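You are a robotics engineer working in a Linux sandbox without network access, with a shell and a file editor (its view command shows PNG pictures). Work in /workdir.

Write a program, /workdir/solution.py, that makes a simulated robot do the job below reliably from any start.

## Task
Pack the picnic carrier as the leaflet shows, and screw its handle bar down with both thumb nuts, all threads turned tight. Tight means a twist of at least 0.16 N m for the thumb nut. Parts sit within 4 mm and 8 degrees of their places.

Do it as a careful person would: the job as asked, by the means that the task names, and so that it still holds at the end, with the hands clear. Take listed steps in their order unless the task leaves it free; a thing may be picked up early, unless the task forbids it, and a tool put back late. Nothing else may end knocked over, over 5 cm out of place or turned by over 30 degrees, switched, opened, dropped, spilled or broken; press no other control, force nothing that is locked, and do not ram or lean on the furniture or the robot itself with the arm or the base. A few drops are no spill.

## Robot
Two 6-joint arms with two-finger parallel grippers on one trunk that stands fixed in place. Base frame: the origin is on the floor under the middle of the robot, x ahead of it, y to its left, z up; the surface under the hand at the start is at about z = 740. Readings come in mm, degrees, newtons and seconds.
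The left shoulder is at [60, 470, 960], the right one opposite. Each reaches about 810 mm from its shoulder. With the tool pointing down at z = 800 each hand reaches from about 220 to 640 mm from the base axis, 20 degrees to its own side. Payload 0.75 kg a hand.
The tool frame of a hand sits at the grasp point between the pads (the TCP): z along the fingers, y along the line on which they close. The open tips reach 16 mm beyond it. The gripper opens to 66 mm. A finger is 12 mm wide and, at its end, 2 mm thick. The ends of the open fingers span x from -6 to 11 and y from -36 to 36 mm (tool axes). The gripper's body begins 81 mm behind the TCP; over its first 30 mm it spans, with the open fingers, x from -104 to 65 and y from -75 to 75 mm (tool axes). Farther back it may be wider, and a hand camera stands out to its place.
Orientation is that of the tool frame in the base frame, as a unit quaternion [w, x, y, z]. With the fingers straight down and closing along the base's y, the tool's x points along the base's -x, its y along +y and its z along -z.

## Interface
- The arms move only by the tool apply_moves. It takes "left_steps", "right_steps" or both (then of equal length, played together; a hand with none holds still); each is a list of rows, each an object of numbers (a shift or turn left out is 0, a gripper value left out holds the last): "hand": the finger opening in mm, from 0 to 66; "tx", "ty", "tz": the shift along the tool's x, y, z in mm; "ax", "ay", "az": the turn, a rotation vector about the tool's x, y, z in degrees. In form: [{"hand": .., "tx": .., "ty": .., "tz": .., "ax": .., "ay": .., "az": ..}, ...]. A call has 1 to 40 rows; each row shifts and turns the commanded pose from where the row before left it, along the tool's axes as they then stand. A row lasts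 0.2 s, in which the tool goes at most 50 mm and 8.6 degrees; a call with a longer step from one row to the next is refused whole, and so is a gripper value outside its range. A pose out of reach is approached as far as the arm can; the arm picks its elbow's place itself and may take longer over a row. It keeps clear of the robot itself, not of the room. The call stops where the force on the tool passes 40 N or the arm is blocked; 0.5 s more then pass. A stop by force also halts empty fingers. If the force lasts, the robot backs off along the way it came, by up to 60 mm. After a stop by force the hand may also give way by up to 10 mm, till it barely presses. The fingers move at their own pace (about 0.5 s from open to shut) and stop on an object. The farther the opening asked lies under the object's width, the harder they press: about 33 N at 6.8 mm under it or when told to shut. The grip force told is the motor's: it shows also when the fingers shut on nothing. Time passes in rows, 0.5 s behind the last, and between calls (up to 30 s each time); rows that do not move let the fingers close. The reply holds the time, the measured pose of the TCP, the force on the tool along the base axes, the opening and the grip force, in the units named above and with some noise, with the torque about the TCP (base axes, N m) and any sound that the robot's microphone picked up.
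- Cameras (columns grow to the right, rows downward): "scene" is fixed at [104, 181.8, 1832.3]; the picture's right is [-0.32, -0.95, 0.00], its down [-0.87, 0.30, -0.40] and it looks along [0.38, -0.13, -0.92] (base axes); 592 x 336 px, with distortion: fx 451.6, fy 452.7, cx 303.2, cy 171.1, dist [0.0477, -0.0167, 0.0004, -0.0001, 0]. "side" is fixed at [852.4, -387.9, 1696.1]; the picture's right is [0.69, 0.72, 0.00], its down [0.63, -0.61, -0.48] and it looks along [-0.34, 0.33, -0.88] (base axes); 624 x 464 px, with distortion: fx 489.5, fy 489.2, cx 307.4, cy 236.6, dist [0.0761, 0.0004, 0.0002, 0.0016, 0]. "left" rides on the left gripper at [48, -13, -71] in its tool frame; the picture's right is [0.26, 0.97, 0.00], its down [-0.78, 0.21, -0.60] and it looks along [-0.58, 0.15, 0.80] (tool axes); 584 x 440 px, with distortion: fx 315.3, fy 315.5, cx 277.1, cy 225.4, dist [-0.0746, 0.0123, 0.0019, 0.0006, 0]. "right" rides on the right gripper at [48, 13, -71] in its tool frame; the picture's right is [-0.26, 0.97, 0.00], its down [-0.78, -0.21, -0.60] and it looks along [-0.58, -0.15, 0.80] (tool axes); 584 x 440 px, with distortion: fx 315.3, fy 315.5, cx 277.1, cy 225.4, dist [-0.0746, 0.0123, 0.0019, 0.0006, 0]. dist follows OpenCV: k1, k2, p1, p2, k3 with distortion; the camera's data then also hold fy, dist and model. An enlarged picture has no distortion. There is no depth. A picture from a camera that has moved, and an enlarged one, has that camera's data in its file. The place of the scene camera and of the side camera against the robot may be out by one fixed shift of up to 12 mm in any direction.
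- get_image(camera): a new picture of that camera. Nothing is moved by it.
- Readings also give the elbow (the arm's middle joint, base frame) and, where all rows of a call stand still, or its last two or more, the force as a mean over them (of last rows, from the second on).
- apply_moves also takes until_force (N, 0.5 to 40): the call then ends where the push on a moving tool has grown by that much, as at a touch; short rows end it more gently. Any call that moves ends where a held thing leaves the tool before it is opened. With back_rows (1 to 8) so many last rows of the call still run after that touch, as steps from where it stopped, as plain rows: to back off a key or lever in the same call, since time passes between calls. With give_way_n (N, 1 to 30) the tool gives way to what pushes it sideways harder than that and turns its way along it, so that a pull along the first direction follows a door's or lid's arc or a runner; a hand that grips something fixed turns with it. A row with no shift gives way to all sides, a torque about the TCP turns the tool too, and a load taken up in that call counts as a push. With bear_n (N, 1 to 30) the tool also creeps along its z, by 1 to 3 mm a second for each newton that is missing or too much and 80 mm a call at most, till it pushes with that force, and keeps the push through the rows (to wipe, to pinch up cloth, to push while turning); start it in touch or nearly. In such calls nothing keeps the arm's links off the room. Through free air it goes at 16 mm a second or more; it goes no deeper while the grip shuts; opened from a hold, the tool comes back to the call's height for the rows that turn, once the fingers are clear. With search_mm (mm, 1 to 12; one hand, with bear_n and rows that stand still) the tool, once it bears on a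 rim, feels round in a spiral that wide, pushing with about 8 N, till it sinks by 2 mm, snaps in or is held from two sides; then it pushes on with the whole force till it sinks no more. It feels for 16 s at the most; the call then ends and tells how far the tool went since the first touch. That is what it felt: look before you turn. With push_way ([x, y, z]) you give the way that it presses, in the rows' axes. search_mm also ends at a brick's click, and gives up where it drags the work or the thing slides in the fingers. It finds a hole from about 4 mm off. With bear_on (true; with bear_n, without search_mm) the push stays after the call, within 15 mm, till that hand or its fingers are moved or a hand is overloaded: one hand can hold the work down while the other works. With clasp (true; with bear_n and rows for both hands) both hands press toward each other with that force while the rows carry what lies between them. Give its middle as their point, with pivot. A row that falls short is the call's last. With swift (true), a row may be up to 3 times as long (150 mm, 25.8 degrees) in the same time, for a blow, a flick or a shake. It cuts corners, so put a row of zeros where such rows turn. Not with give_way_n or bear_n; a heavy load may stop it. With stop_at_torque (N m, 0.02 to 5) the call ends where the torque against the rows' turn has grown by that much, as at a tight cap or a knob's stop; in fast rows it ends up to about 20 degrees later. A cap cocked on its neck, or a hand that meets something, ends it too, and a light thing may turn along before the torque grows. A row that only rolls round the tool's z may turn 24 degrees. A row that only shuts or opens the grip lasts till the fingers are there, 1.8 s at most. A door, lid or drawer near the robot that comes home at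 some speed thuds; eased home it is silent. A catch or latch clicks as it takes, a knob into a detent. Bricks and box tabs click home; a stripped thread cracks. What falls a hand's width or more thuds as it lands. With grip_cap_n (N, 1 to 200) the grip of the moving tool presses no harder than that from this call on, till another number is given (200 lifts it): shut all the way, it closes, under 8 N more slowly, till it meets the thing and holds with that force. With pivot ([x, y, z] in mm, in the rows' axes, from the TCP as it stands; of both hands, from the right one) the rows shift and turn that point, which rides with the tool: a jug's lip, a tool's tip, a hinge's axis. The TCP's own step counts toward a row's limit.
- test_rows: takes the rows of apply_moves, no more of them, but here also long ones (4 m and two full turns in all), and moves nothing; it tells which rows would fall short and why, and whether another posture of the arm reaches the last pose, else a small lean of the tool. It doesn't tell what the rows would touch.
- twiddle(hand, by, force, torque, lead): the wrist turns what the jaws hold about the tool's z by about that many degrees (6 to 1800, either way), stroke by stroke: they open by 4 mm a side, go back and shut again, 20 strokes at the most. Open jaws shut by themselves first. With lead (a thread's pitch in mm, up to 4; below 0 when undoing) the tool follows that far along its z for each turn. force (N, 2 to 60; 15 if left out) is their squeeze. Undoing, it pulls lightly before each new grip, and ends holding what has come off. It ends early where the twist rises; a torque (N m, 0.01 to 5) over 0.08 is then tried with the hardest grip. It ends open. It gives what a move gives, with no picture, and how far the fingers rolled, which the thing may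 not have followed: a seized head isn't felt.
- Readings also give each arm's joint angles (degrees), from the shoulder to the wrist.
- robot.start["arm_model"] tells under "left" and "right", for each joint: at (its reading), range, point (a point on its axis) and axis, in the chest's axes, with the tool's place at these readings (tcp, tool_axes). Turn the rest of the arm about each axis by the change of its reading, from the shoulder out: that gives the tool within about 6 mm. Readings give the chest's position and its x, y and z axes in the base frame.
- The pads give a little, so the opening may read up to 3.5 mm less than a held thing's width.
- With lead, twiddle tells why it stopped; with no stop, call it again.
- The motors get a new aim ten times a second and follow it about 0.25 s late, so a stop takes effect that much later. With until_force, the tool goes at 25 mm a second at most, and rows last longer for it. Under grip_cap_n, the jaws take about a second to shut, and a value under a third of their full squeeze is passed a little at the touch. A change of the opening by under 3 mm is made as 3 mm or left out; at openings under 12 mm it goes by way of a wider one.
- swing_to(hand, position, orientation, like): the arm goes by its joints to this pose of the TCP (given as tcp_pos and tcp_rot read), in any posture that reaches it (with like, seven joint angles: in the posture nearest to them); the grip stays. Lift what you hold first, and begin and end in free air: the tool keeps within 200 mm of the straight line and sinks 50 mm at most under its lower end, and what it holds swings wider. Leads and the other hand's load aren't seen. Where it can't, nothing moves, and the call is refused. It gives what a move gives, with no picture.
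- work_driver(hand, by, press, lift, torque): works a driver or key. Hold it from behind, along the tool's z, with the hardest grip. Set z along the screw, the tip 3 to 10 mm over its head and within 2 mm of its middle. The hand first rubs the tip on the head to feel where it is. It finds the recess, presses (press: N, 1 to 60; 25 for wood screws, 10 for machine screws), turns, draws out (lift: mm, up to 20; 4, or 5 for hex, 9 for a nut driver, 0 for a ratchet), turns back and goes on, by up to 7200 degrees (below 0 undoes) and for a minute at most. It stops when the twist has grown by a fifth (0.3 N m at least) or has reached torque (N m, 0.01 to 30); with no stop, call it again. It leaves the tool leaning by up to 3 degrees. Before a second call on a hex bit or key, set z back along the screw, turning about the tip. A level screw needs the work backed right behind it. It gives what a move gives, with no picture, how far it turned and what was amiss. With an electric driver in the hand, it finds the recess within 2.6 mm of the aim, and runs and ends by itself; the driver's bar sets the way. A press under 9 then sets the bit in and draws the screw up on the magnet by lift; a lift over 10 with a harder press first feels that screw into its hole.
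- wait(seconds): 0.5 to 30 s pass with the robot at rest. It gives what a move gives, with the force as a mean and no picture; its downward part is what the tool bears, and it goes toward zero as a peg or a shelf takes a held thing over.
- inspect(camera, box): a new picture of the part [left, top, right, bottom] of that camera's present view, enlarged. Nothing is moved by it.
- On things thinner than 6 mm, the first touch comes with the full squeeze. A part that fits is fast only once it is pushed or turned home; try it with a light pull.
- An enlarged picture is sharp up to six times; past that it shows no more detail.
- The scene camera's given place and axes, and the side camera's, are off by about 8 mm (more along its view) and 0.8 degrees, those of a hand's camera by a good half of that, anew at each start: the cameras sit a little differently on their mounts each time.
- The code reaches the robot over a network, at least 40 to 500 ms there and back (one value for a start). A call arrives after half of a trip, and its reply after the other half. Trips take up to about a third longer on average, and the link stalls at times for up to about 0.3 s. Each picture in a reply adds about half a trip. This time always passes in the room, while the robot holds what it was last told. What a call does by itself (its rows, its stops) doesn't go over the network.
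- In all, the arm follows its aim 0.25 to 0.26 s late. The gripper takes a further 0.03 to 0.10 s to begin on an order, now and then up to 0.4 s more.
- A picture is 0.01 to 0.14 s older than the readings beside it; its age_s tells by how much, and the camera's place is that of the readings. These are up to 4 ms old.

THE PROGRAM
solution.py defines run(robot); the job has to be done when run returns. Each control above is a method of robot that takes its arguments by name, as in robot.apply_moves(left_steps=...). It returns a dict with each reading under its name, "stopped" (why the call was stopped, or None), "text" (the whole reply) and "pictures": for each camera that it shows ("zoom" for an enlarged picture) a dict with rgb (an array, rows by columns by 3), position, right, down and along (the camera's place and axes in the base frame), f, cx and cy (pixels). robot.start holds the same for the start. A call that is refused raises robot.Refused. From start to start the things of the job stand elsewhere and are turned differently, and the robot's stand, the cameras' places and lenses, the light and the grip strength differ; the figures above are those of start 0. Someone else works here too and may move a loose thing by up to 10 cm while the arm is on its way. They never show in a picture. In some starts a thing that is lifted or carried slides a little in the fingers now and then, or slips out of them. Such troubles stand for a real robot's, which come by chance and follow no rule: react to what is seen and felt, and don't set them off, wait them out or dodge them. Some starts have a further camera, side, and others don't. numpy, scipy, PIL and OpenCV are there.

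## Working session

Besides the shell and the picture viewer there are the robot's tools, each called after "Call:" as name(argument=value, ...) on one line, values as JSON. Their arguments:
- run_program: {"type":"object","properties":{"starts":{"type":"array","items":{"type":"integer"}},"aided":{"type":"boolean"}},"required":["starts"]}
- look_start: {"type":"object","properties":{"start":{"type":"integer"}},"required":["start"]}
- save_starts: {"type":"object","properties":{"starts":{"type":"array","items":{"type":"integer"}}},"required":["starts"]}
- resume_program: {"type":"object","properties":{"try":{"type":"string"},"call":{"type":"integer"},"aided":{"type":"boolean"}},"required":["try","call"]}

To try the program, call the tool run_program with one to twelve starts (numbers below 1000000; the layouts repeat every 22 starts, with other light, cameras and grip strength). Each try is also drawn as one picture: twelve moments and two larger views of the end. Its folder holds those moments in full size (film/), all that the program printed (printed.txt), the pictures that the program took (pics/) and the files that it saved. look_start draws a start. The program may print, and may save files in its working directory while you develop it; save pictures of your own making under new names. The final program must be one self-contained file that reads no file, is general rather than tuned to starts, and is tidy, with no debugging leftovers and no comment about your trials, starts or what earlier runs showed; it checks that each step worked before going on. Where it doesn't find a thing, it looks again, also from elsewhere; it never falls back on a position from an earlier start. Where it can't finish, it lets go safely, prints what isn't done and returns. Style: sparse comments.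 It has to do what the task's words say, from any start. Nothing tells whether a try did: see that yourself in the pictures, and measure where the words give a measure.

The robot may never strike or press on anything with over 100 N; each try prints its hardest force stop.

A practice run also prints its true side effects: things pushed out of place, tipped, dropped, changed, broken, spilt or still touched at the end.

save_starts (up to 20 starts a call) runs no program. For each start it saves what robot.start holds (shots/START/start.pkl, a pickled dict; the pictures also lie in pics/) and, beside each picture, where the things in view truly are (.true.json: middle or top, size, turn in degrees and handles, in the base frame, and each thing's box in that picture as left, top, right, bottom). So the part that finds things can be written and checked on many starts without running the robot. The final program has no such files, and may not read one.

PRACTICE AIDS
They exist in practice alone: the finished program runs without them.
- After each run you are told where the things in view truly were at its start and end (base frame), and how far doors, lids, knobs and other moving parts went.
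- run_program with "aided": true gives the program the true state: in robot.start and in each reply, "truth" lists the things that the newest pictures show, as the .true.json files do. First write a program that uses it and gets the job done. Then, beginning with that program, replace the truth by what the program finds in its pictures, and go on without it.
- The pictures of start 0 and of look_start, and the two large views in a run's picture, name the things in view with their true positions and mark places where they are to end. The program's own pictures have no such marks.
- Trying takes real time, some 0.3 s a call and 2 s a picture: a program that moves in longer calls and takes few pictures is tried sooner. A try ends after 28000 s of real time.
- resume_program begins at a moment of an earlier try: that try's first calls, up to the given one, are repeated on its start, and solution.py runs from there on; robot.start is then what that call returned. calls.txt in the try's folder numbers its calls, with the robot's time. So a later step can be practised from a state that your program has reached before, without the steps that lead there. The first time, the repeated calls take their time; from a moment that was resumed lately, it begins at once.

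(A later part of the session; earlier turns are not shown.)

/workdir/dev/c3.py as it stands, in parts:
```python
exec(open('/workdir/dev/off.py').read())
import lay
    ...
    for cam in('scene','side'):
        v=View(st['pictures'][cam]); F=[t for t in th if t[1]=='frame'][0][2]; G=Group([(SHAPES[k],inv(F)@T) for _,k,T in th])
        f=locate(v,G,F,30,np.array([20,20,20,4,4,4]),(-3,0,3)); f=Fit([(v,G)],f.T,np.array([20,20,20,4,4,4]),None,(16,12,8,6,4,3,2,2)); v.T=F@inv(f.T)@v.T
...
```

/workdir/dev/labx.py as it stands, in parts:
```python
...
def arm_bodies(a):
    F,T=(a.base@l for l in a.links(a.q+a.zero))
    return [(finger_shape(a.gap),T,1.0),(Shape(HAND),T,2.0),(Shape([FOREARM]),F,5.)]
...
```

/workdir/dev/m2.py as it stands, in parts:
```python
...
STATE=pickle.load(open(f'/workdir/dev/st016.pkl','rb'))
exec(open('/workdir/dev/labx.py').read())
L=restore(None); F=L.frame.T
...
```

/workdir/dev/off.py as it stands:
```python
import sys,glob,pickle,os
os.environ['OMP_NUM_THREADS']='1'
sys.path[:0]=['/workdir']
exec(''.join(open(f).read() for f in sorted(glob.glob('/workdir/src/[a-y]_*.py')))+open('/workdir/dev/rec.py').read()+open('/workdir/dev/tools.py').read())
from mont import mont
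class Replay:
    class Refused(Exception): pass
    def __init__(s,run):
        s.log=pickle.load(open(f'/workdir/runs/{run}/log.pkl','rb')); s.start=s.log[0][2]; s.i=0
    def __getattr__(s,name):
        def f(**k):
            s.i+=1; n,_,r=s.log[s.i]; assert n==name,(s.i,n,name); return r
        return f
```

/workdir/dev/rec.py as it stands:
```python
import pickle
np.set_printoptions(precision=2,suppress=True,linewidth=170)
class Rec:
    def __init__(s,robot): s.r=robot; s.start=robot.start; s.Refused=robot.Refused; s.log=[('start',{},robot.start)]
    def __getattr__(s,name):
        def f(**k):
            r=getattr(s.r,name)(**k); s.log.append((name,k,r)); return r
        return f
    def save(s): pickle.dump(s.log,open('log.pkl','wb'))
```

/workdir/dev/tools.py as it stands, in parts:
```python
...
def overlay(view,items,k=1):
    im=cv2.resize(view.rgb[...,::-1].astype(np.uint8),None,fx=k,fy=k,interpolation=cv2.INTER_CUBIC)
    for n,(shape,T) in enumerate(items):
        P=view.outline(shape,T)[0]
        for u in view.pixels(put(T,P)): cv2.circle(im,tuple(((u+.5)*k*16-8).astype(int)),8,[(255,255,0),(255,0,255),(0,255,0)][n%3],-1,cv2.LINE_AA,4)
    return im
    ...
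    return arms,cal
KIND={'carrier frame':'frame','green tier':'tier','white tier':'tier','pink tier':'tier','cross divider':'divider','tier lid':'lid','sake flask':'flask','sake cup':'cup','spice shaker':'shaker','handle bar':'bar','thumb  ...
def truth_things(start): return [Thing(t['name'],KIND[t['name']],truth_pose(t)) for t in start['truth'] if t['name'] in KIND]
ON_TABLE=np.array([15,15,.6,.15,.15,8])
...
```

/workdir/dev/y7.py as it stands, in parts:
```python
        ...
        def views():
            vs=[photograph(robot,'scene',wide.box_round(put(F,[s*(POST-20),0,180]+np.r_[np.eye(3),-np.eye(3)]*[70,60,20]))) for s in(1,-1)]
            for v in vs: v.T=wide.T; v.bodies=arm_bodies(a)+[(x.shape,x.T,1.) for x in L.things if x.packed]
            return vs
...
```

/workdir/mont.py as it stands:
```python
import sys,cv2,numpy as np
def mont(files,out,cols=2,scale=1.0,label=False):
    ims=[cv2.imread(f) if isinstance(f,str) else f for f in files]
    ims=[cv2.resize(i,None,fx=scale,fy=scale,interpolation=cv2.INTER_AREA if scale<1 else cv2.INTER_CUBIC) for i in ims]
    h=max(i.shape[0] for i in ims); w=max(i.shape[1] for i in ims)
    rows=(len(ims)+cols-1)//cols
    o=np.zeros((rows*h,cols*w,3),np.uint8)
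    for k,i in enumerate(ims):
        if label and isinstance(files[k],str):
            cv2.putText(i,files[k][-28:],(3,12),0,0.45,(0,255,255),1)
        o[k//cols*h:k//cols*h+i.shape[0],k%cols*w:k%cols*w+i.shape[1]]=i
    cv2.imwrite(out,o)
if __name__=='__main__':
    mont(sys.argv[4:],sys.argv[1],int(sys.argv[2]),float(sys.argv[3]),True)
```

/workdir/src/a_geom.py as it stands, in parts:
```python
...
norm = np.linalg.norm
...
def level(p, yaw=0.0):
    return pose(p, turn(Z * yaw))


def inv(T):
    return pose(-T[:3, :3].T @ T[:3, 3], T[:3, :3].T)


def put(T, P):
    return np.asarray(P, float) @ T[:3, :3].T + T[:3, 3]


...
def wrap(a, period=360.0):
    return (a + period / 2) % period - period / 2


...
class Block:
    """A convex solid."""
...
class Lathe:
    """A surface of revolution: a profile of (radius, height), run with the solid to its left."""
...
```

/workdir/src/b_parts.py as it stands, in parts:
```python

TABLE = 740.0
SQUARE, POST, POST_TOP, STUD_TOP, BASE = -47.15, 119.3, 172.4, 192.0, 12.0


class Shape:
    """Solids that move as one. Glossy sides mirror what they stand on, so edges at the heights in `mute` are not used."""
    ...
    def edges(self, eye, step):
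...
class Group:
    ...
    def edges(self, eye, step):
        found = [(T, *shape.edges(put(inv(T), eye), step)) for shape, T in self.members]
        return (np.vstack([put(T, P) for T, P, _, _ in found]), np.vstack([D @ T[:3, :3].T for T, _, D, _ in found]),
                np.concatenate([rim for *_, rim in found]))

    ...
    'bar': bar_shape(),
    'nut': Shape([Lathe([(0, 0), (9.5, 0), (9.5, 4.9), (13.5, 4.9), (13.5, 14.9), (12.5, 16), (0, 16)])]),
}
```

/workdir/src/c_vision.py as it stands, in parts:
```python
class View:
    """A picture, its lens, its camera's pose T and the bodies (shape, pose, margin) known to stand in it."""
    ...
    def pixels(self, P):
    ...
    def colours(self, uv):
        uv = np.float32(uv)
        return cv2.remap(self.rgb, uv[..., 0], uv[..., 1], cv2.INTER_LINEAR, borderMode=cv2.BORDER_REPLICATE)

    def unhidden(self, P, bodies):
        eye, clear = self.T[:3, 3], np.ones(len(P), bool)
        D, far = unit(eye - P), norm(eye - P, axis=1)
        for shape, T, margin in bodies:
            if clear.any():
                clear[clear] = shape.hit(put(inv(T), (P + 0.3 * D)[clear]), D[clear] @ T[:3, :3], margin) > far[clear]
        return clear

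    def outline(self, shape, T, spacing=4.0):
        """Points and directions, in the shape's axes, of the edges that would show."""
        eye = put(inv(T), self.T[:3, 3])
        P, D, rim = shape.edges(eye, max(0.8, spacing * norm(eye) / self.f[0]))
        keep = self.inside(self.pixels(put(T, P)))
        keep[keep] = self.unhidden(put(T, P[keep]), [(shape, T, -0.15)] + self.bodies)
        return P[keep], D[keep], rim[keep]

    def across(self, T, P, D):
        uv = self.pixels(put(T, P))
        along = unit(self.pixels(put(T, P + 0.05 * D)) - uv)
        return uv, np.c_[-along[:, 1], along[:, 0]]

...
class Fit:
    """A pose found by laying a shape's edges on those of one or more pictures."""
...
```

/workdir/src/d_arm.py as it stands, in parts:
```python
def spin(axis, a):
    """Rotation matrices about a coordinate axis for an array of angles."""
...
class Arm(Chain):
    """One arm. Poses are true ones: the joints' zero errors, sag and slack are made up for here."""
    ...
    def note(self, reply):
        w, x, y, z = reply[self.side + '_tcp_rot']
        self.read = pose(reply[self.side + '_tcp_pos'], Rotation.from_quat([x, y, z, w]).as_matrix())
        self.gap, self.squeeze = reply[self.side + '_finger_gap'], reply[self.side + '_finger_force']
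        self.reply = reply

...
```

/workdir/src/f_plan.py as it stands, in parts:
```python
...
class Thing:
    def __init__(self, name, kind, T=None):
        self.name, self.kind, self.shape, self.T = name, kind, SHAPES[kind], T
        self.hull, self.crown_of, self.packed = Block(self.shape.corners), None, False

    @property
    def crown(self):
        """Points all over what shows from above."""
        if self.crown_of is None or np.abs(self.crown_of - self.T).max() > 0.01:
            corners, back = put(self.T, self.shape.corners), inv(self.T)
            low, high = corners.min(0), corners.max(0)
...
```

View /tmp/a.png

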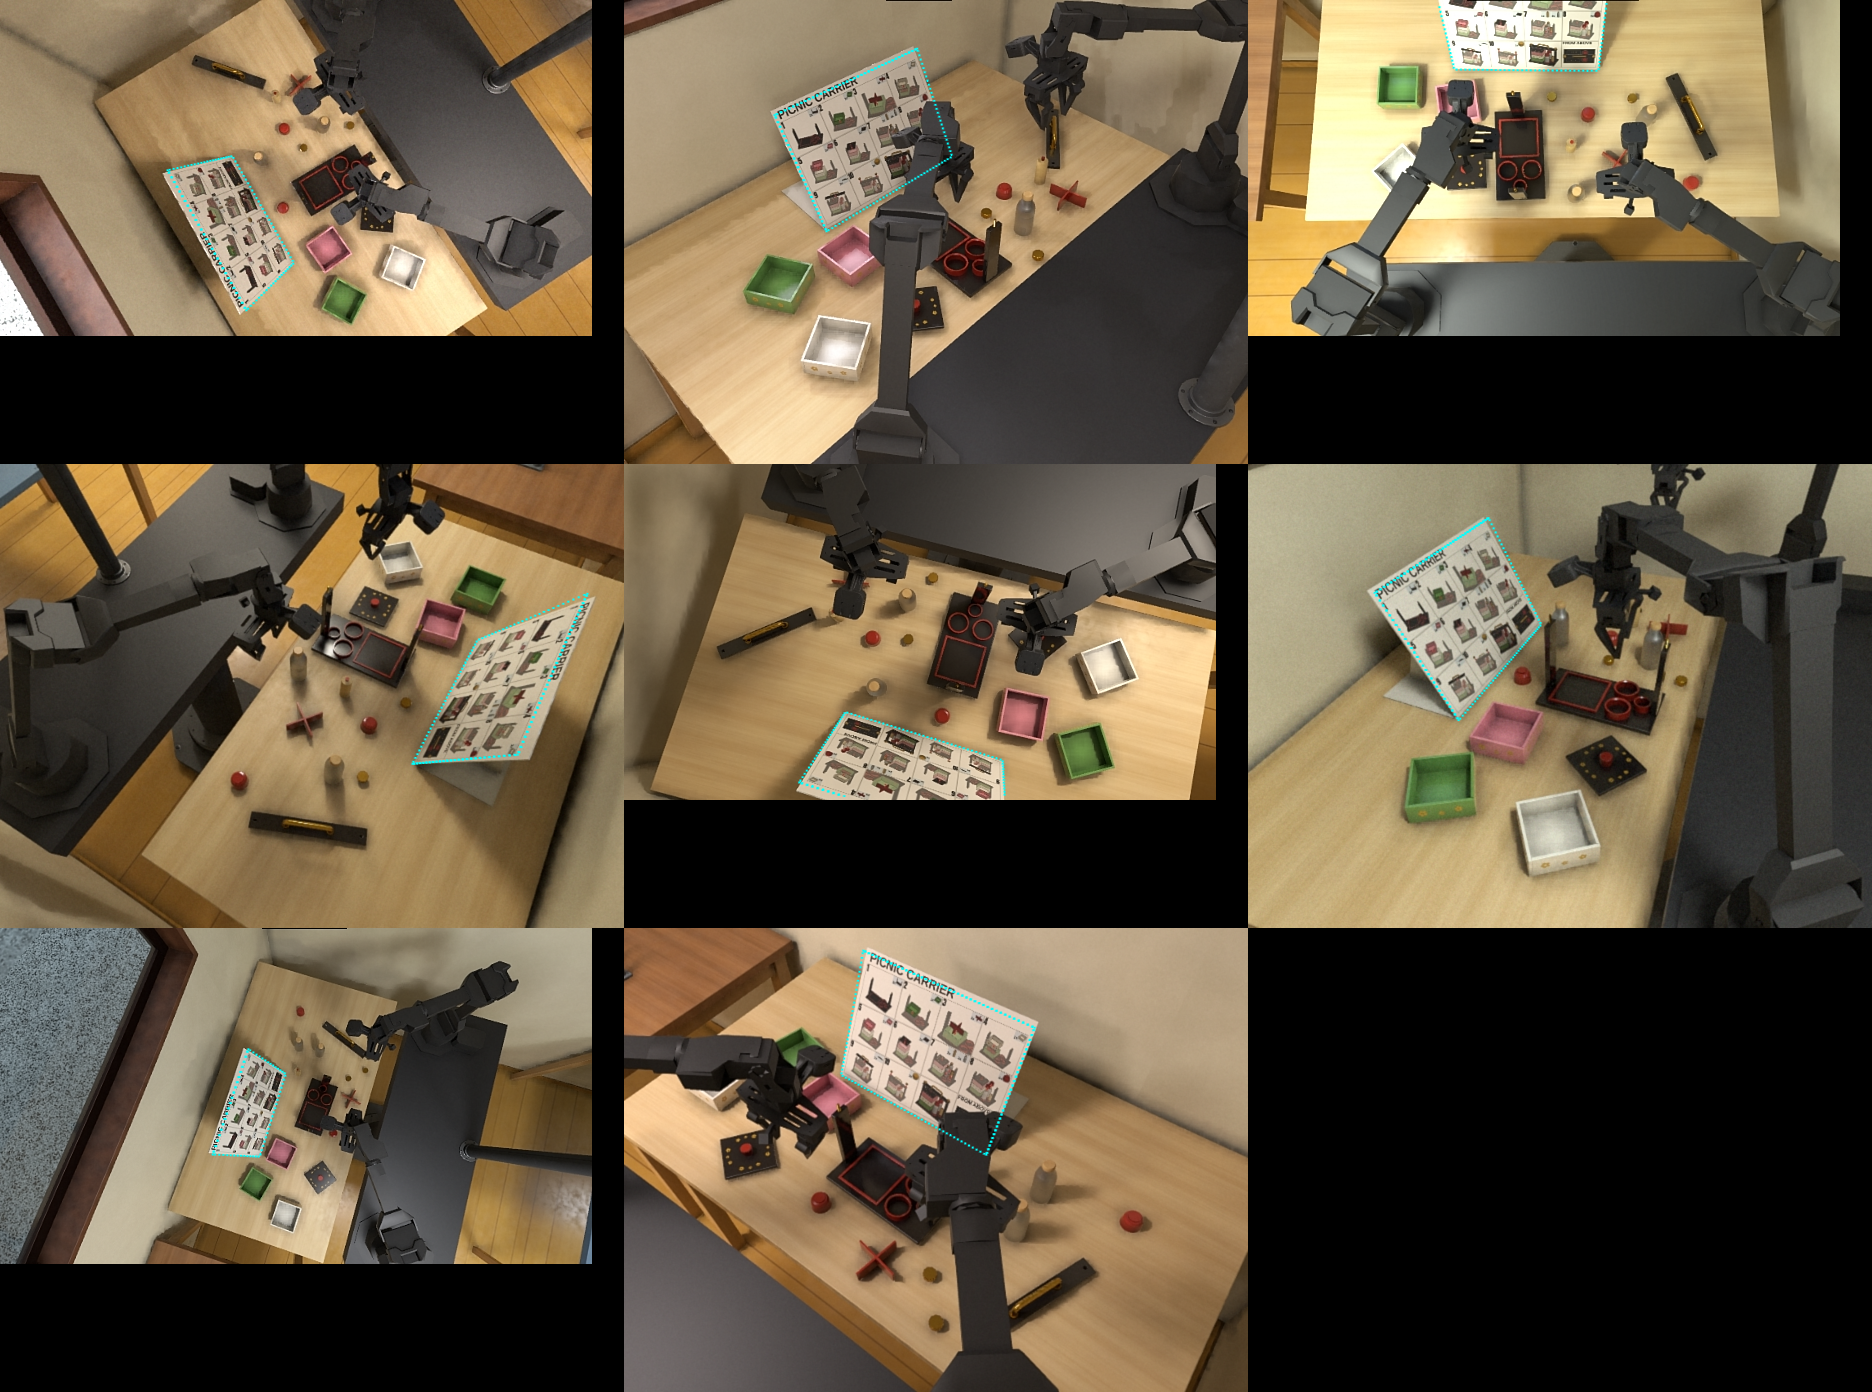

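```bash
cd /workdir; python3 - <<'E'
s=open('src/b_parts.py').read()
s=s.replace("""    'nut': Shape([Lathe([(0, 0), (9.5, 0), (9.5, 4.9), (13.5, 4.9), (13.5, 14.9), (12.5, 16), (0, 16)])]),
}""","""    'nut': Shape([Lathe([(0, 0), (9.5, 0), (9.5, 4.9), (13.5, 4.9), (13.5, 14.9), (12.5, 16), (0, 16)])]),
    'leaflet': Shape([Block([(y + d, x, z) for x in (-210, 210) for y, z in ((-96.5, 0), (56.5, 265)) for d in (0, 1)])],
                     period=360),
}


def circle(r, z, count, x=0.0, y=0.0):
    return [(x + r * np.cos(a), y + r * np.sin(a), z) for a in np.arange(count) * 2 * np.pi / count]


def square(half, z, x=0.0):
    return [(x + a, b, z) for t in (-0.55 * half, 0.55 * half) for a, b in ((half, t), (-half, t), (t, half), (t, -half))]


# Log brightness, red over green and blue over green, against the table's wood, and how much each of them varies.
COLOURS = {
    'red': ((-0.75, 0.78, 0.03), (0.4, 0.32, 0.17)), 'black': ((-1.25, -0.04, 0.16), (0.45, 0.13, 0.16)),
    'green': ((-0.35, -0.42, -0.26), (0.5, 0.15, 0.3)), 'pink': ((-0.05, 0.27, 0.33), (0.45, 0.17, 0.11)),
    'white': ((0.35, -0.13, 0.22), (0.35, 0.08, 0.1)), 'gold': ((-0.85, 0.15, -0.9), (0.4, 0.1, 0.33)),
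    'grey': ((-0.43, 0, 0.02), (0.22, 0.07, 0.1)), 'cork': ((-0.05, 0.05, -0.11), (0.2, 0.05, 0.07)),
    'straw': ((-0.2, 0.03, -0.13), (0.28, 0.06, 0.09)), 'paper': ((0.15, -0.08, 0.17), (0.35, 0.08, 0.1)),
}

MARKS = {
    'frame': {'red': square(52.6, 18.2, SQUARE) + circle(25, 29.3, 4, 47, 33) + circle(25, 29.3, 4, 47, -33),
              'black': circle(30, BASE, 4, SQUARE) + [(x, y, BASE) for x in (-115, -50, 15, 105) for y in (-62, 62)]},
    'divider': {'red': circle(15, 31, 4) + circle(30, 31, 4) + circle(44, 31, 4)},
    'lid': {'black': circle(24, 10, 6) + square(49, 10), 'red': circle(5, 29, 3)},
    'shaker': {'red': circle(1.5, 80, 3), 'straw': circle(10, 45, 4) + circle(10, 71.5, 4)},
    'flask': {'grey': circle(16, 30, 4) + circle(18, 70, 4), 'cork': circle(6, 116, 3)},
    'cup': {'red': circle(7, 29, 3) + circle(17.6, 22.6, 6)},
    'bar': {'black': [(x, y, 10.5) for x in (-110, -75, 75, 110) for y in (-10, 10)], 'gold': [(x, 0, 47) for x in (-30, 0, 30)]},
    'nut': {'gold': circle(8, 16, 5)},
    'leaflet': {'paper': [(-97 + 153 * s, x, 265 * s) for s in (0.03, 0.3, 0.6, 0.85) for x in (-203, -105, 105, 203)]},
    **{colour + ' tier': {colour: square(52.5, 46) + square(35, 8.2)} for colour in ('green', 'white', 'pink')},
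}""")
open('src/b_parts.py','w').write(s)
E
cat > src/c_vision2.py <<'E'


def mosaic(views):
    """Enlarged pictures of one camera as one view."""
    whole, f = copy.copy(views[0]), views[0].f[0]
    whole.middle = np.max([view.middle * f / view.f for view in views], 0)
    whole.size = (whole.middle + np.max([(view.size - view.middle) * f / view.f for view in views], 0)).astype(int) - 1
    whole.rgb = np.zeros((*whole.size[::-1], 3), np.float32)
    for view in views:
        k = f / view.f[0]
        cv2.warpAffine(view.rgb, np.c_[k * np.eye(2), whole.middle - k * view.middle], tuple(whole.size), whole.rgb,
                       borderMode=cv2.BORDER_TRANSPARENT)
    return whole


def grid(low, high, step):
    """Points on the table."""
    return np.mgrid[low[0]:high[0]:step, low[1]:high[1]:step, TABLE:TABLE + 1].reshape(3, -1).T


def tones(rgb):
    L = np.log(rgb + 8)
    return np.stack([L.mean(-1), L[..., 0] - L[..., 1], L[..., 2] - L[..., 1]], -1)


def sample(image, uv, outside):
    u, v = np.moveaxis(np.round(uv).astype(int), -1, 0)
    inside = (u >= 0) & (u < image.shape[1]) & (v >= 0) & (v < image.shape[0])
    return np.where(inside, image[v * inside, u * inside], outside)


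class Finder:
    """Looks for things in a view by their colours and edges."""

    def __init__(self, view):
        self.view, self.maps = view, {}
        P = grid(*DESK, 10)
        P = P[view.inside(view.pixels(P))]
        uv = view.pixels(P[view.unhidden(P, view.bodies)])
        seen = tones(sample(view.rgb.reshape(-1, 3)[:, k].reshape(view.rgb.shape[:2]), uv, 0)) if False else tones(view.colours(uv[None])[0]) if len(uv) > 20 else None
        self.wood = np.array([5.0, 0.16, -0.3])
        if seen is not None:
            seen = seen[(np.abs(seen - self.wood) < [0.7, 0.15, 0.2]).all(1)]
            self.wood = np.median(seen, 0) if len(seen) > 20 else self.wood

    def likeness(self, colour, rgb):
        middle, spread = COLOURS[colour]
        return np.exp(-0.25 * (((tones(rgb) - self.wood - middle) / spread) ** 2).sum(-1)).astype(np.float32)

    def paint(self, thing, T):
        """How well the colours agree with the thing standing at T."""
        agree = []
        for colour, P in thing.marks.items():
            P = put(T, P)
            P = P[self.view.inside(self.view.pixels(P))]
            P = P[self.view.unhidden(P, self.view.bodies)]
            if len(P):
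                agree.append(self.likeness(colour, self.view.colours(self.view.pixels(P)[None])[0]).mean())
        return np.mean(agree) if agree else 0.0

    def map(self, key, slack):
        """Where a colour, or an edge across one of six directions, shows within slack pixels."""
        if (key, slack) not in self.maps:
            rgb = cv2.GaussianBlur(self.view.rgb, None, 0.9)
            if key in COLOURS:
                merit = self.likeness(key, rgb)
            else:
                gy, gx = np.gradient(rgb, axis=(0, 1))
                c, s = np.float32([np.cos(key * np.pi / 6), np.sin(key * np.pi / 6)])
                merit = np.maximum(norm(c * gx + s * gy, axis=2) - norm(c * gy - s * gx, axis=2), 0)
                merit /= merit + 6
            self.maps[key, slack] = cv2.GaussianBlur(cv2.dilate(merit, np.ones((2 * slack + 1,) * 2)), None, 0.3 + slack / 2)
        return self.maps[key, slack]

    def candidates(self, thing, low, high, yaws):
        view, radius = self.view, thing.radius
        step = np.clip(radius / 12, 2.5, 9)
        spots = grid(low, high, step)
        spots = spots[view.inside(view.pixels(spots), -0.1 * view.size[0])]
        if not len(spots):
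            return []
        slack = int(round(0.6 * step * view.f[0] / np.median(norm(spots - view.T[:3, 3], axis=1))))
        found = []
        for yaw in yaws:
            R = spin(2, float(yaw))
            paint = np.mean([sample(self.map(colour, slack), view.pixels(spots[:, None] + P @ R.T), 0.4).mean(1)
                             for colour, P in thing.marks.items()], 0)
            found.append(np.c_[spots, np.full(len(spots), yaw), paint][paint > 0.45])
        found = np.vstack(found)
        found = found[found[:, 4] > 0.7 * found[:, 4].max(initial=0)]
        cells = np.unique(np.c_[found[:, :2] // 90, found[:, 3]], axis=0, return_inverse=True)[1].ravel()
        for cell in range(cells.max(initial=-1) + 1):
            rows = found[cells == cell]
            T = level(rows[:, :3].mean(0), rows[0, 3])
            P, D, _ = thing.shape.edges(put(inv(T), view.T[:3, 3]), max(radius / 8, 4))
            keep = view.unhidden(put(T, P), [(thing.shape, T, -0.15)])
            n = view.across(T, P[keep], D[keep])[1]
            ways = np.round(np.arctan2(n[:, 1], n[:, 0]) * 6 / np.pi).astype(int) % 6
            uv = view.pixels(rows[:, None, :3] + P[keep] @ T[:3, :3].T)
            found[cells == cell, 4] *= sum(sample(self.map(k, slack), uv[:, ways == k], 0.3).sum(1) for k in range(6)) / len(n)
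        best = []
        while len(found) and len(best) < 6:
            row = found[found[:, 4].argmax()]
            best.append(level(row[:3], row[3]))
            found = found[(norm(found[:, :2] - row[:2], axis=1) > radius / 2) | (np.abs(wrap(found[:, 3] - row[3])) > 30)]
        return best

    def check(self, thing, T, doubt=ON_TABLE):
        fit = Fit([(self.view, thing.shape)], T, doubt)
        fit.merit = fit.score * self.paint(thing, fit.T)
        return fit

    def find(self, thing, low, high, others):
        """The best fit of the thing standing upright on the table, clear of the others, or None."""
        period = thing.shape.period
        yaws = np.arange(-12, 13, 3) if thing.kind == 'leaflet' else np.arange(0, period or 1, 6 if period == 90 else 4)
        fits = [self.check(thing, T) for T in self.candidates(thing, low, high, yaws)]
        fits = [fit for fit in fits if not any(other.holds(fit.T[:3, 3] + 8 * Z) for other in others)]
        self.fits = fits
        return max(fits, key=lambda fit: fit.merit, default=None)
E
python3 - <<'E'
s=open('/workdir/src/c_vision2.py').read()
s=s.replace("""        uv = view.pixels(P[view.unhidden(P, view.bodies)])
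        seen = tones(sample(view.rgb.reshape(-1, 3)[:, k].reshape(view.rgb.shape[:2]), uv, 0)) if False else tones(view.colours(uv[None])[0]) if len(uv) > 20 else None
        self.wood = np.array([5.0, 0.16, -0.3])
        if seen is not None:
            seen = seen[(np.abs(seen - self.wood) < [0.7, 0.15, 0.2]).all(1)]
            self.wood = np.median(seen, 0) if len(seen) > 20 else self.wood
""","""        u, v = view.pixels(P[view.unhidden(P, view.bodies)]).astype(int).T
        seen = tones(view.rgb[v, u])
        self.wood = np.median(np.vstack([WOOD] * 5 + [seen[(np.abs(seen - WOOD) < [0.7, 0.15, 0.2]).all(1)]]), 0)
""")
open('/workdir/src/c_vision2.py','w').write(s)
s=open('/workdir/src/b_parts.py').read()
s=s.replace("COLOURS = {\n","WOOD = np.array([5.0, 0.16, -0.3])\nCOLOURS = {\n").replace("TABLE = 740.0\n","TABLE = 740.0\nDESK = np.array([[200.0, -640.0], [800.0, 700.0]])\nON_TABLE = np.array([15, 15, 0.6, 0.15, 0.15, 8])\n")
open('/workdir/src/b_parts.py','w').write(s)
s=open('/workdir/src/f_plan.py').read()
s=s.replace("""        self.hull, self.crown_of, self.packed = Block(self.shape.corners), None, False
""","""        self.hull, self.crown_of, self.packed = Block(self.shape.corners), None, False
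        self.marks = {colour: np.array(P, float) for colour, P in MARKS.get(name, MARKS.get(kind)).items()}
        self.radius = norm(self.shape.corners[:, :2], axis=1).max()

    def holds(self, p, margin=8.0):
        return (self.hull.planes @ np.r_[put(inv(self.T), p), 1]).max() < margin
""")
open('/workdir/src/f_plan.py','w').write(s)
E
cat > dev/c4.py <<'E'
exec(open('/workdir/dev/off.py').read())
from scipy.optimize import linear_sum_assignment
exec(open('/workdir/dev/labx.py').read())
NAMES=[('frame','frame'),('leaflet','leaflet'),('green tier','tier'),('white tier','tier'),('pink tier','tier'),('lid','lid'),('bar','bar'),('divider','divider'),('cup','cup'),('cup','cup'),('flask','flask'),('flask','flask'),('nut','nut'),('nut','nut'),('shaker','shaker')]
ims=[]
for run in sorted(glob.glob('/workdir/runs/'+sys.argv[1])):
    r=Replay(run.split('/')[-1]); log=r.log; th=truth_things(log[0][2]); arms=[Arm(r,h) for h in('left','right')]
    for a in arms: a.note(log[2][2])
    m=mosaic([View(x['pictures']['zoom']) for n,k,x in log if n=='inspect']); m.bodies=[b for a in arms for b in arm_bodies(a)]
    t0=time.time(); F=Finder(m); got=[]; out=''
    for n,k in NAMES:
        t=Thing(n,k); t1=time.time(); f=F.find(t,*(DESK if k!='leaflet' else ((650,-400),(950,400))),got)
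        if f is None: out+=f' {n}:NONE'; continue
        t.T=f.T; got.append(t); m.bodies.append((t.shape,t.T,1.))
        d=lambda f:min([norm((x.T-f.T)[:2,3]) for x in th if x.kind==k and (k!='tier' or x.name==n)],default=0)
        out+=f' {n[:4]}:{f.merit:.2f}/{max([g.merit for g in F.fits if d(g)>40],default=0):.2f}'+(f'!!!{d(f):.0f}' if d(f)>40 else '')
    print(run[-3:],f'{time.time()-t0:.0f}s',out); ims.append(cv2.resize(overlay(m,[(t.shape,t.T) for t in got]),None,fx=.4,fy=.4,interpolation=cv2.INTER_AREA))
mont(ims,'/tmp/a.png',3)
E
python3 dev/c4.py '026_*'
```

```text
rt0 12s  fram:0.25/0.19 leaf:0.47/0.00 gree:0.42/0.05 whit:0.69/0.13 pink:0.48/0.06 lid:0.47/0.08 bar:0.59/0.03 divi:0.63/0.00 cup:0.41/0.00 cup:0.34/0.00 flas:0.44/0.00 flas:0.42/0.00 nut:0.62/0.00 nut:0.50/0.00 shak:0.45/0.08
t10 10s  fram:0.64/0.11 leaf:0.32/0.00 gree:0.48/0.06 whit:0.66/0.09 pink:0.54/0.12 lid:0.44/0.05 bar:0.58/0.07 divi:0.64/0.00 cup:0.41/0.00 cup:0.26/0.00 flas:0.39/0.00 flas:0.34/0.00 nut:0.51/0.00 nut:0.47/0.00 shak:0.40/0.08
t12 9s  fram:0.44/0.14 leaf:0.39/0.00 gree:0.52/0.11 whit:0.38/0.32 pink:0.42/0.10 lid:0.50/0.00 bar:0.31/0.19 divi:0.54/0.00 cup:0.41/0.00 cup:0.28/0.00 flas:0.37/0.00 flas:0.35/0.00 nut:0.50/0.00 nut:0.48/0.00 shak:0.32/0.07
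t13 9s  fram:0.63/0.21 leaf:0.23/0.00 gree:0.30/0.10 whit:0.66/0.13 pink:0.68/0.09 lid:0.75/0.02 bar:0.51/0.05 divi:0.64/0.00 cup:0.37/0.00 cup:0.36/0.00 flas:0.48/0.00 flas:0.45/0.00 nut:0.56/0.00 nut:0.45/0.00 shak:0.43/0.00
t15 11s  fram:0.67/0.15 leaf:0.32/0.00 gree:0.48/0.14 whit:0.68/0.24 pink:0.65/0.11 lid:0.76/0.06 bar:0.64/0.00 divi:0.58/0.00 cup:0.37/0.00 cup:0.37/0.00 flas:0.46/0.12 flas:0.38/0.12 nut:0.54/0.00 nut:0.34/0.00 shak:0.52/0.10
t22 11s  fram:0.74/0.24 leaf:0.31/0.00 gree:0.51/0.10 whit:0.75/0.43 pink:0.75/0.00 lid:0.44/0.00 bar:0.57/0.00 divi:0.64/0.00 cup:0.45/0.00 cup:0.39/0.00 flas:0.53/0.12 flas:0.53/0.12 nut:0.56/0.00 nut:0.56/0.00 shak:0.54/0.10
t30 12s  fram:0.35/0.16 leaf:0.50/0.00 gree:0.43/0.09 whit:0.51/0.30 pink:0.61/0.00 lid:0.80/0.01 bar:0.61/0.00 divi:0.63/0.00 cup:0.37/0.20 cup:0.32/0.20 flas:0.51/0.00 flas:0.43/0.00 nut:0.52/0.00 nut:0.44/0.00 shak:0.43/0.12
t32 12s  fram:0.58/0.16 leaf:0.52/0.00 gree:0.35/0.07 whit:0.37/0.27 pink:0.38/0.13 lid:0.55/0.07 bar:0.57/0.05 divi:0.62/0.00 cup:0.39/0.00 cup:0.14/0.00 flas:0.41/0.10 flas:0.37/0.10 nut:0.56/0.00 nut:0.51/0.00 shak:0.45/0.08
t34 12s  fram:0.50/0.09 leaf:0.27/0.00 gree:0.45/0.10 whit:0.54/0.54!!!546 pink:0.44/0.00 lid:0.31/0.00 bar:0.52/0.00 divi:0.56/0.00 cup:0.37/0.00 cup:0.30/0.00 flas:0.46/0.00 flas:0.42/0.00 nut:0.61/0.00 nut:0.59/0.00 shak:0.56/0.08
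rt8 12s  fram:0.65/0.22 leaf:0.60/0.00 gree:0.41/0.04 whit:0.67/0.25 pink:0.60/0.09 lid:0.47/0.04 bar:0.39/0.00 divi:0.69/0.00 cup:0.53/0.00 cup:0.37/0.00 flas:0.49/0.00 flas:0.37/0.00 nut:0.51/0.00 nut:0.41/0.00 shak:0.35/0.00
```

View /tmp/a.png

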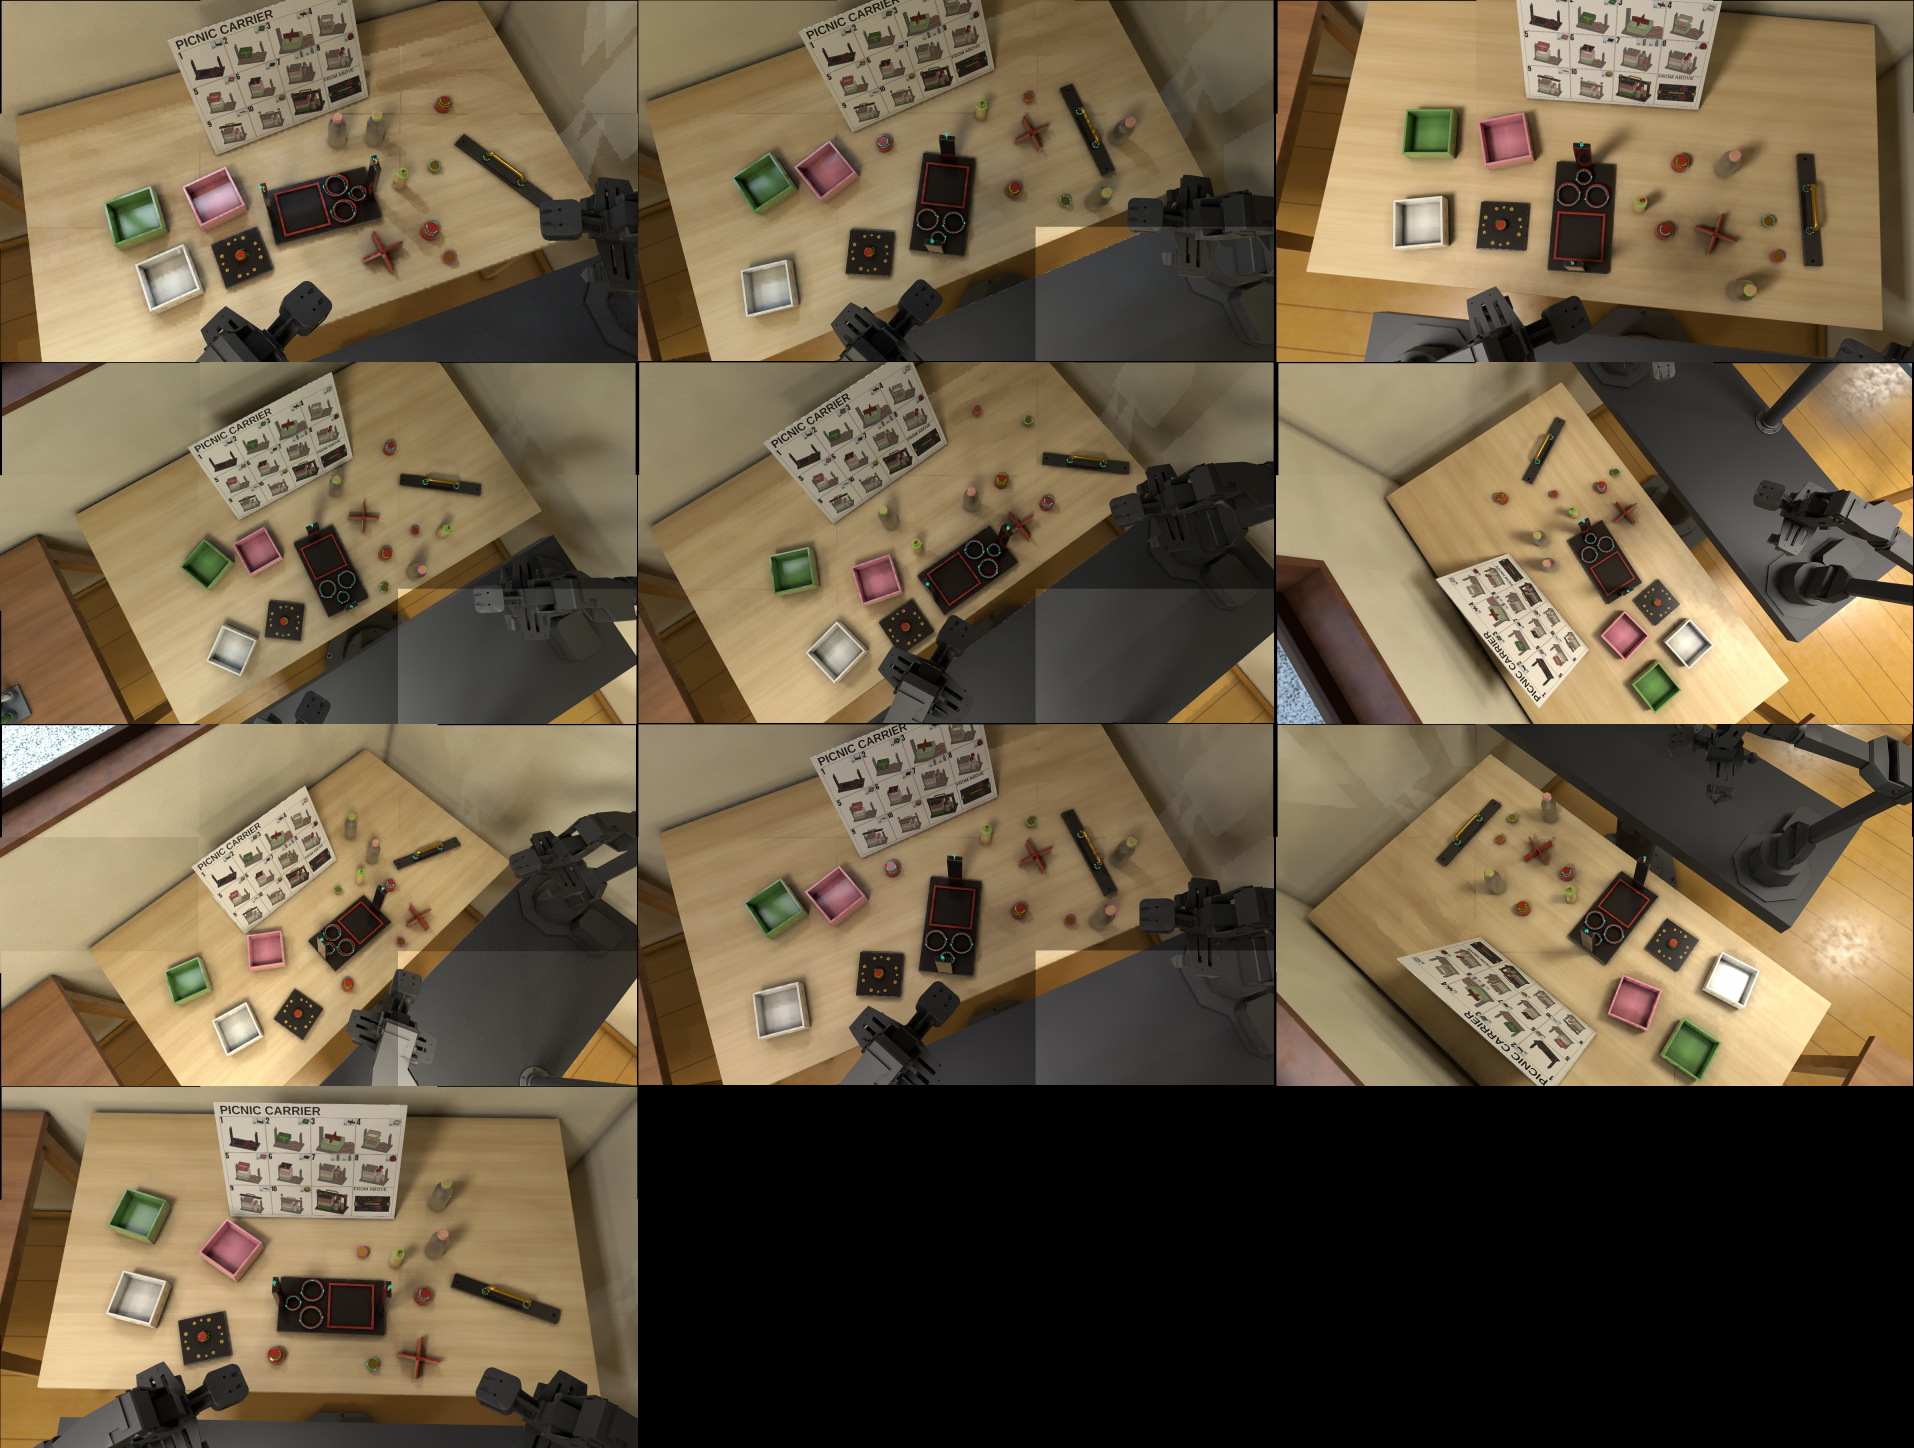

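```bash
cd /workdir; python3 - <<'E'
s=open('src/c_vision2.py').read()
s=s.replace('''def mosaic(views):
    """Enlarged pictures of one camera as one view."""''','''def mosaic(wide, views):
    """Enlarged parts of a wide view as one view, exposed alike."""''')
s=s.replace('''        k = f / view.f[0]
        cv2.warpAffine(view.rgb, np.c_[''','''        k, uv = f / view.f[0], np.mgrid[0.1:0.9:20j, 0.1:0.9:20j].T * view.size
        rays = put(wide.T, 1e3 * np.dstack([(uv - view.middle) / view.f, np.ones((20, 20))]))
        gain = np.float32(np.median((wide.colours(wide.pixels(rays)) + 1) / (view.colours(uv) + 1), (0, 1)))
        cv2.warpAffine(view.rgb * gain, np.c_[''')
s=s.replace('''        middle, spread = COLOURS[colour]
        return np.exp(-0.25 * (((tones(rgb) - self.wood - middle) / spread) ** 2).sum(-1)).astype(np.float32)
''','''        seen = tones(rgb) - np.float32(self.wood)
        return np.max([weight * np.exp(-0.25 * (((seen - middle) / spread) ** 2).sum(-1))
                       for weight, (middle, spread) in zip((1, 0.7), np.float32(COLOURS[colour]))], 0)
''')
s=s.replace('''    def check(self, thing, T, doubt=ON_TABLE):
        fit = Fit([(self.view, thing.shape)], T, doubt)
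        fit.merit = fit.score * self.paint(thing, fit.T)
        return fit
''','''    def rate(self, thing, fit):
        bare = copy.copy(self.view)
        bare.bodies, bare.size = [], bare.size * 10
        shown = fit.count / max(len(bare.outline(thing.shape, fit.T)[0]), 1)
        fit.merit = fit.score * self.paint(thing, fit.T) * min(shown / 0.6, 1)
        return fit
''')
s=s.replace("def find(self, thing, low, high, others):","def find(self, thing, low, high, others, doubt=ON_TABLE):")
s=s.replace("fits = [self.check(thing, T) for T in self.candidates(thing, low, high, yaws)]","fits = [self.rate(thing, Fit([(self.view, thing.shape)], T, doubt, None, (14, 10, 8, 6, 4, 3, 2, 2)))\n                for T in self.candidates(thing, low, high, yaws)]")
open('src/c_vision2.py','w').write(s)
s=open('src/b_parts.py').read()
i=s.index("COLOURS = {"); j=s.index("MARKS = {")
s=s[:i]+'''COLOURS = {
    'red': [((-0.75, 0.78, 0.03), (0.4, 0.32, 0.17)), ((-0.3, 0.3, 0.2), (0.3, 0.15, 0.12))],
    'black': [((-1.25, -0.04, 0.16), (0.45, 0.13, 0.16)), ((-0.5, -0.12, 0.27), (0.35, 0.08, 0.09))],
    'green': [((-0.35, -0.42, -0.26), (0.5, 0.15, 0.3))], 'pink': [((-0.05, 0.27, 0.33), (0.45, 0.17, 0.11))],
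    'white': [((0.35, -0.13, 0.22), (0.35, 0.08, 0.1))], 'gold': [((-0.85, 0.15, -0.9), (0.4, 0.1, 0.33))],
    'grey': [((-0.43, 0, 0.02), (0.22, 0.07, 0.1))], 'cork': [((-0.05, 0.05, -0.11), (0.2, 0.05, 0.07))],
    'straw': [((-0.2, 0.03, -0.13), (0.28, 0.06, 0.09))], 'paper': [((0.15, -0.08, 0.17), (0.35, 0.08, 0.1))],
}

'''+s[j:]
s=s.replace("and how much each of them varies.","and how much each varies; also in glare.")
open('src/b_parts.py','w').write(s)
s=open('dev/c4.py').read()
s=s.replace("mosaic([View","mosaic(View(log[3][2]['pictures']['scene']),[View").replace("(950,400))),got)","(950,400))),got,np.array([15,15,6,.4,.4,6]))").replace("    print(run[-3:]","    m.bodies=[]; print(run[-3:]")
open('dev/c4.py','w').write(s)
E
python3 dev/c4.py '026_*'
```

```text
rt0 15s  fram:0.63/0.20 leaf:0.60/0.00 gree:0.44/0.07 whit:0.67/0.12 pink:0.50/0.07 lid:0.63/0.03 bar:0.59/0.04 divi:0.65/0.00 cup:0.42/0.00 cup:0.35/0.00 flas:0.48/0.00 flas:0.46/0.00 nut:0.64/0.00 nut:0.54/0.00 shak:0.47/0.09
t10 14s  fram:0.65/0.18 leaf:0.63/0.00 gree:0.51/0.07 whit:0.71/0.11 pink:0.58/0.12 lid:0.54/0.04 bar:0.57/0.06 divi:0.65/0.00 cup:0.45/0.00 cup:0.31/0.00 flas:0.42/0.00 flas:0.37/0.00 nut:0.54/0.00 nut:0.49/0.00 shak:0.42/0.09
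t12 15s  fram:0.68/0.21 leaf:0.49/0.00 gree:0.56/0.14 whit:0.44/0.20 pink:0.54/0.11 lid:0.53/0.04 bar:0.45/0.20 divi:0.55/0.00 cup:0.44/0.00 cup:0.30/0.00 flas:0.41/0.00 flas:0.38/0.00 nut:0.50/0.00 nut:0.50/0.00 shak:0.34/0.00
t13 15s  fram:0.66/0.23 leaf:0.54/0.00 gree:0.61/0.17 whit:0.75/0.24 pink:0.70/0.10 lid:0.78/0.04 bar:0.49/0.08 divi:0.63/0.00 cup:0.38/0.00 cup:0.36/0.00 flas:0.48/0.09 flas:0.46/0.09 nut:0.56/0.00 nut:0.43/0.00 shak:0.45/0.00
t15 12s  fram:0.70/0.18 leaf:0.57/0.00 gree:0.52/0.15 whit:0.79/0.17 pink:0.69/0.12 lid:0.78/0.08 bar:0.65/0.04 divi:0.59/0.00 cup:0.39/0.00 cup:0.38/0.00 flas:0.50/0.13 flas:0.41/0.13 nut:0.52/0.00 nut:0.42/0.00 shak:0.54/0.12
t22 11s  fram:0.74/0.20 leaf:0.57/0.00 gree:0.80/0.11 whit:0.74/0.27 pink:0.75/0.00 lid:0.43/0.00 bar:0.57/0.00 divi:0.65/0.00 cup:0.46/0.00 cup:0.39/0.00 flas:0.54/0.11 flas:0.53/0.11 nut:0.56/0.00 nut:0.56/0.00 shak:0.55/0.10
t30 14s  fram:0.77/0.21 leaf:0.66/0.00 gree:0.45/0.13 whit:0.75/0.00 pink:0.65/0.00 lid:0.81/0.03 bar:0.63/0.00 divi:0.63/0.00 cup:0.37/0.17 cup:0.33/0.17 flas:0.51/0.00 flas:0.46/0.00 nut:0.52/0.00 nut:0.43/0.00 shak:0.44/0.10
t32 14s  fram:0.69/0.18 leaf:0.63/0.00 gree:0.46/0.08 whit:0.73/0.21 pink:0.50/0.14 lid:0.56/0.06 bar:0.60/0.05 divi:0.64/0.00 cup:0.41/0.00 cup:0.40/0.00 flas:0.46/0.00 flas:0.42/0.00 nut:0.57/0.00 nut:0.53/0.00 shak:0.49/0.10
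t34 14s  fram:0.76/0.09 leaf:0.48/0.00 gree:0.59/0.00 whit:0.47/0.24 pink:0.50/0.00 lid:0.32/0.00 bar:0.53/0.06 divi:0.56/0.00 cup:0.38/0.00 cup:0.30/0.00 flas:0.47/0.00 flas:0.43/0.00 nut:0.61/0.00 nut:0.59/0.00 shak:0.57/0.10
rt8 13s  fram:0.69/0.23 leaf:0.55/0.00 gree:0.48/0.00 whit:0.72/0.18 pink:0.63/0.10 lid:0.46/0.05 bar:0.66/0.02 divi:0.70/0.00 cup:0.55/0.00 cup:0.38/0.00 flas:0.51/0.00 flas:0.36/0.00 nut:0.55/0.00 nut:0.44/0.00 shak:0.36/0.00
```

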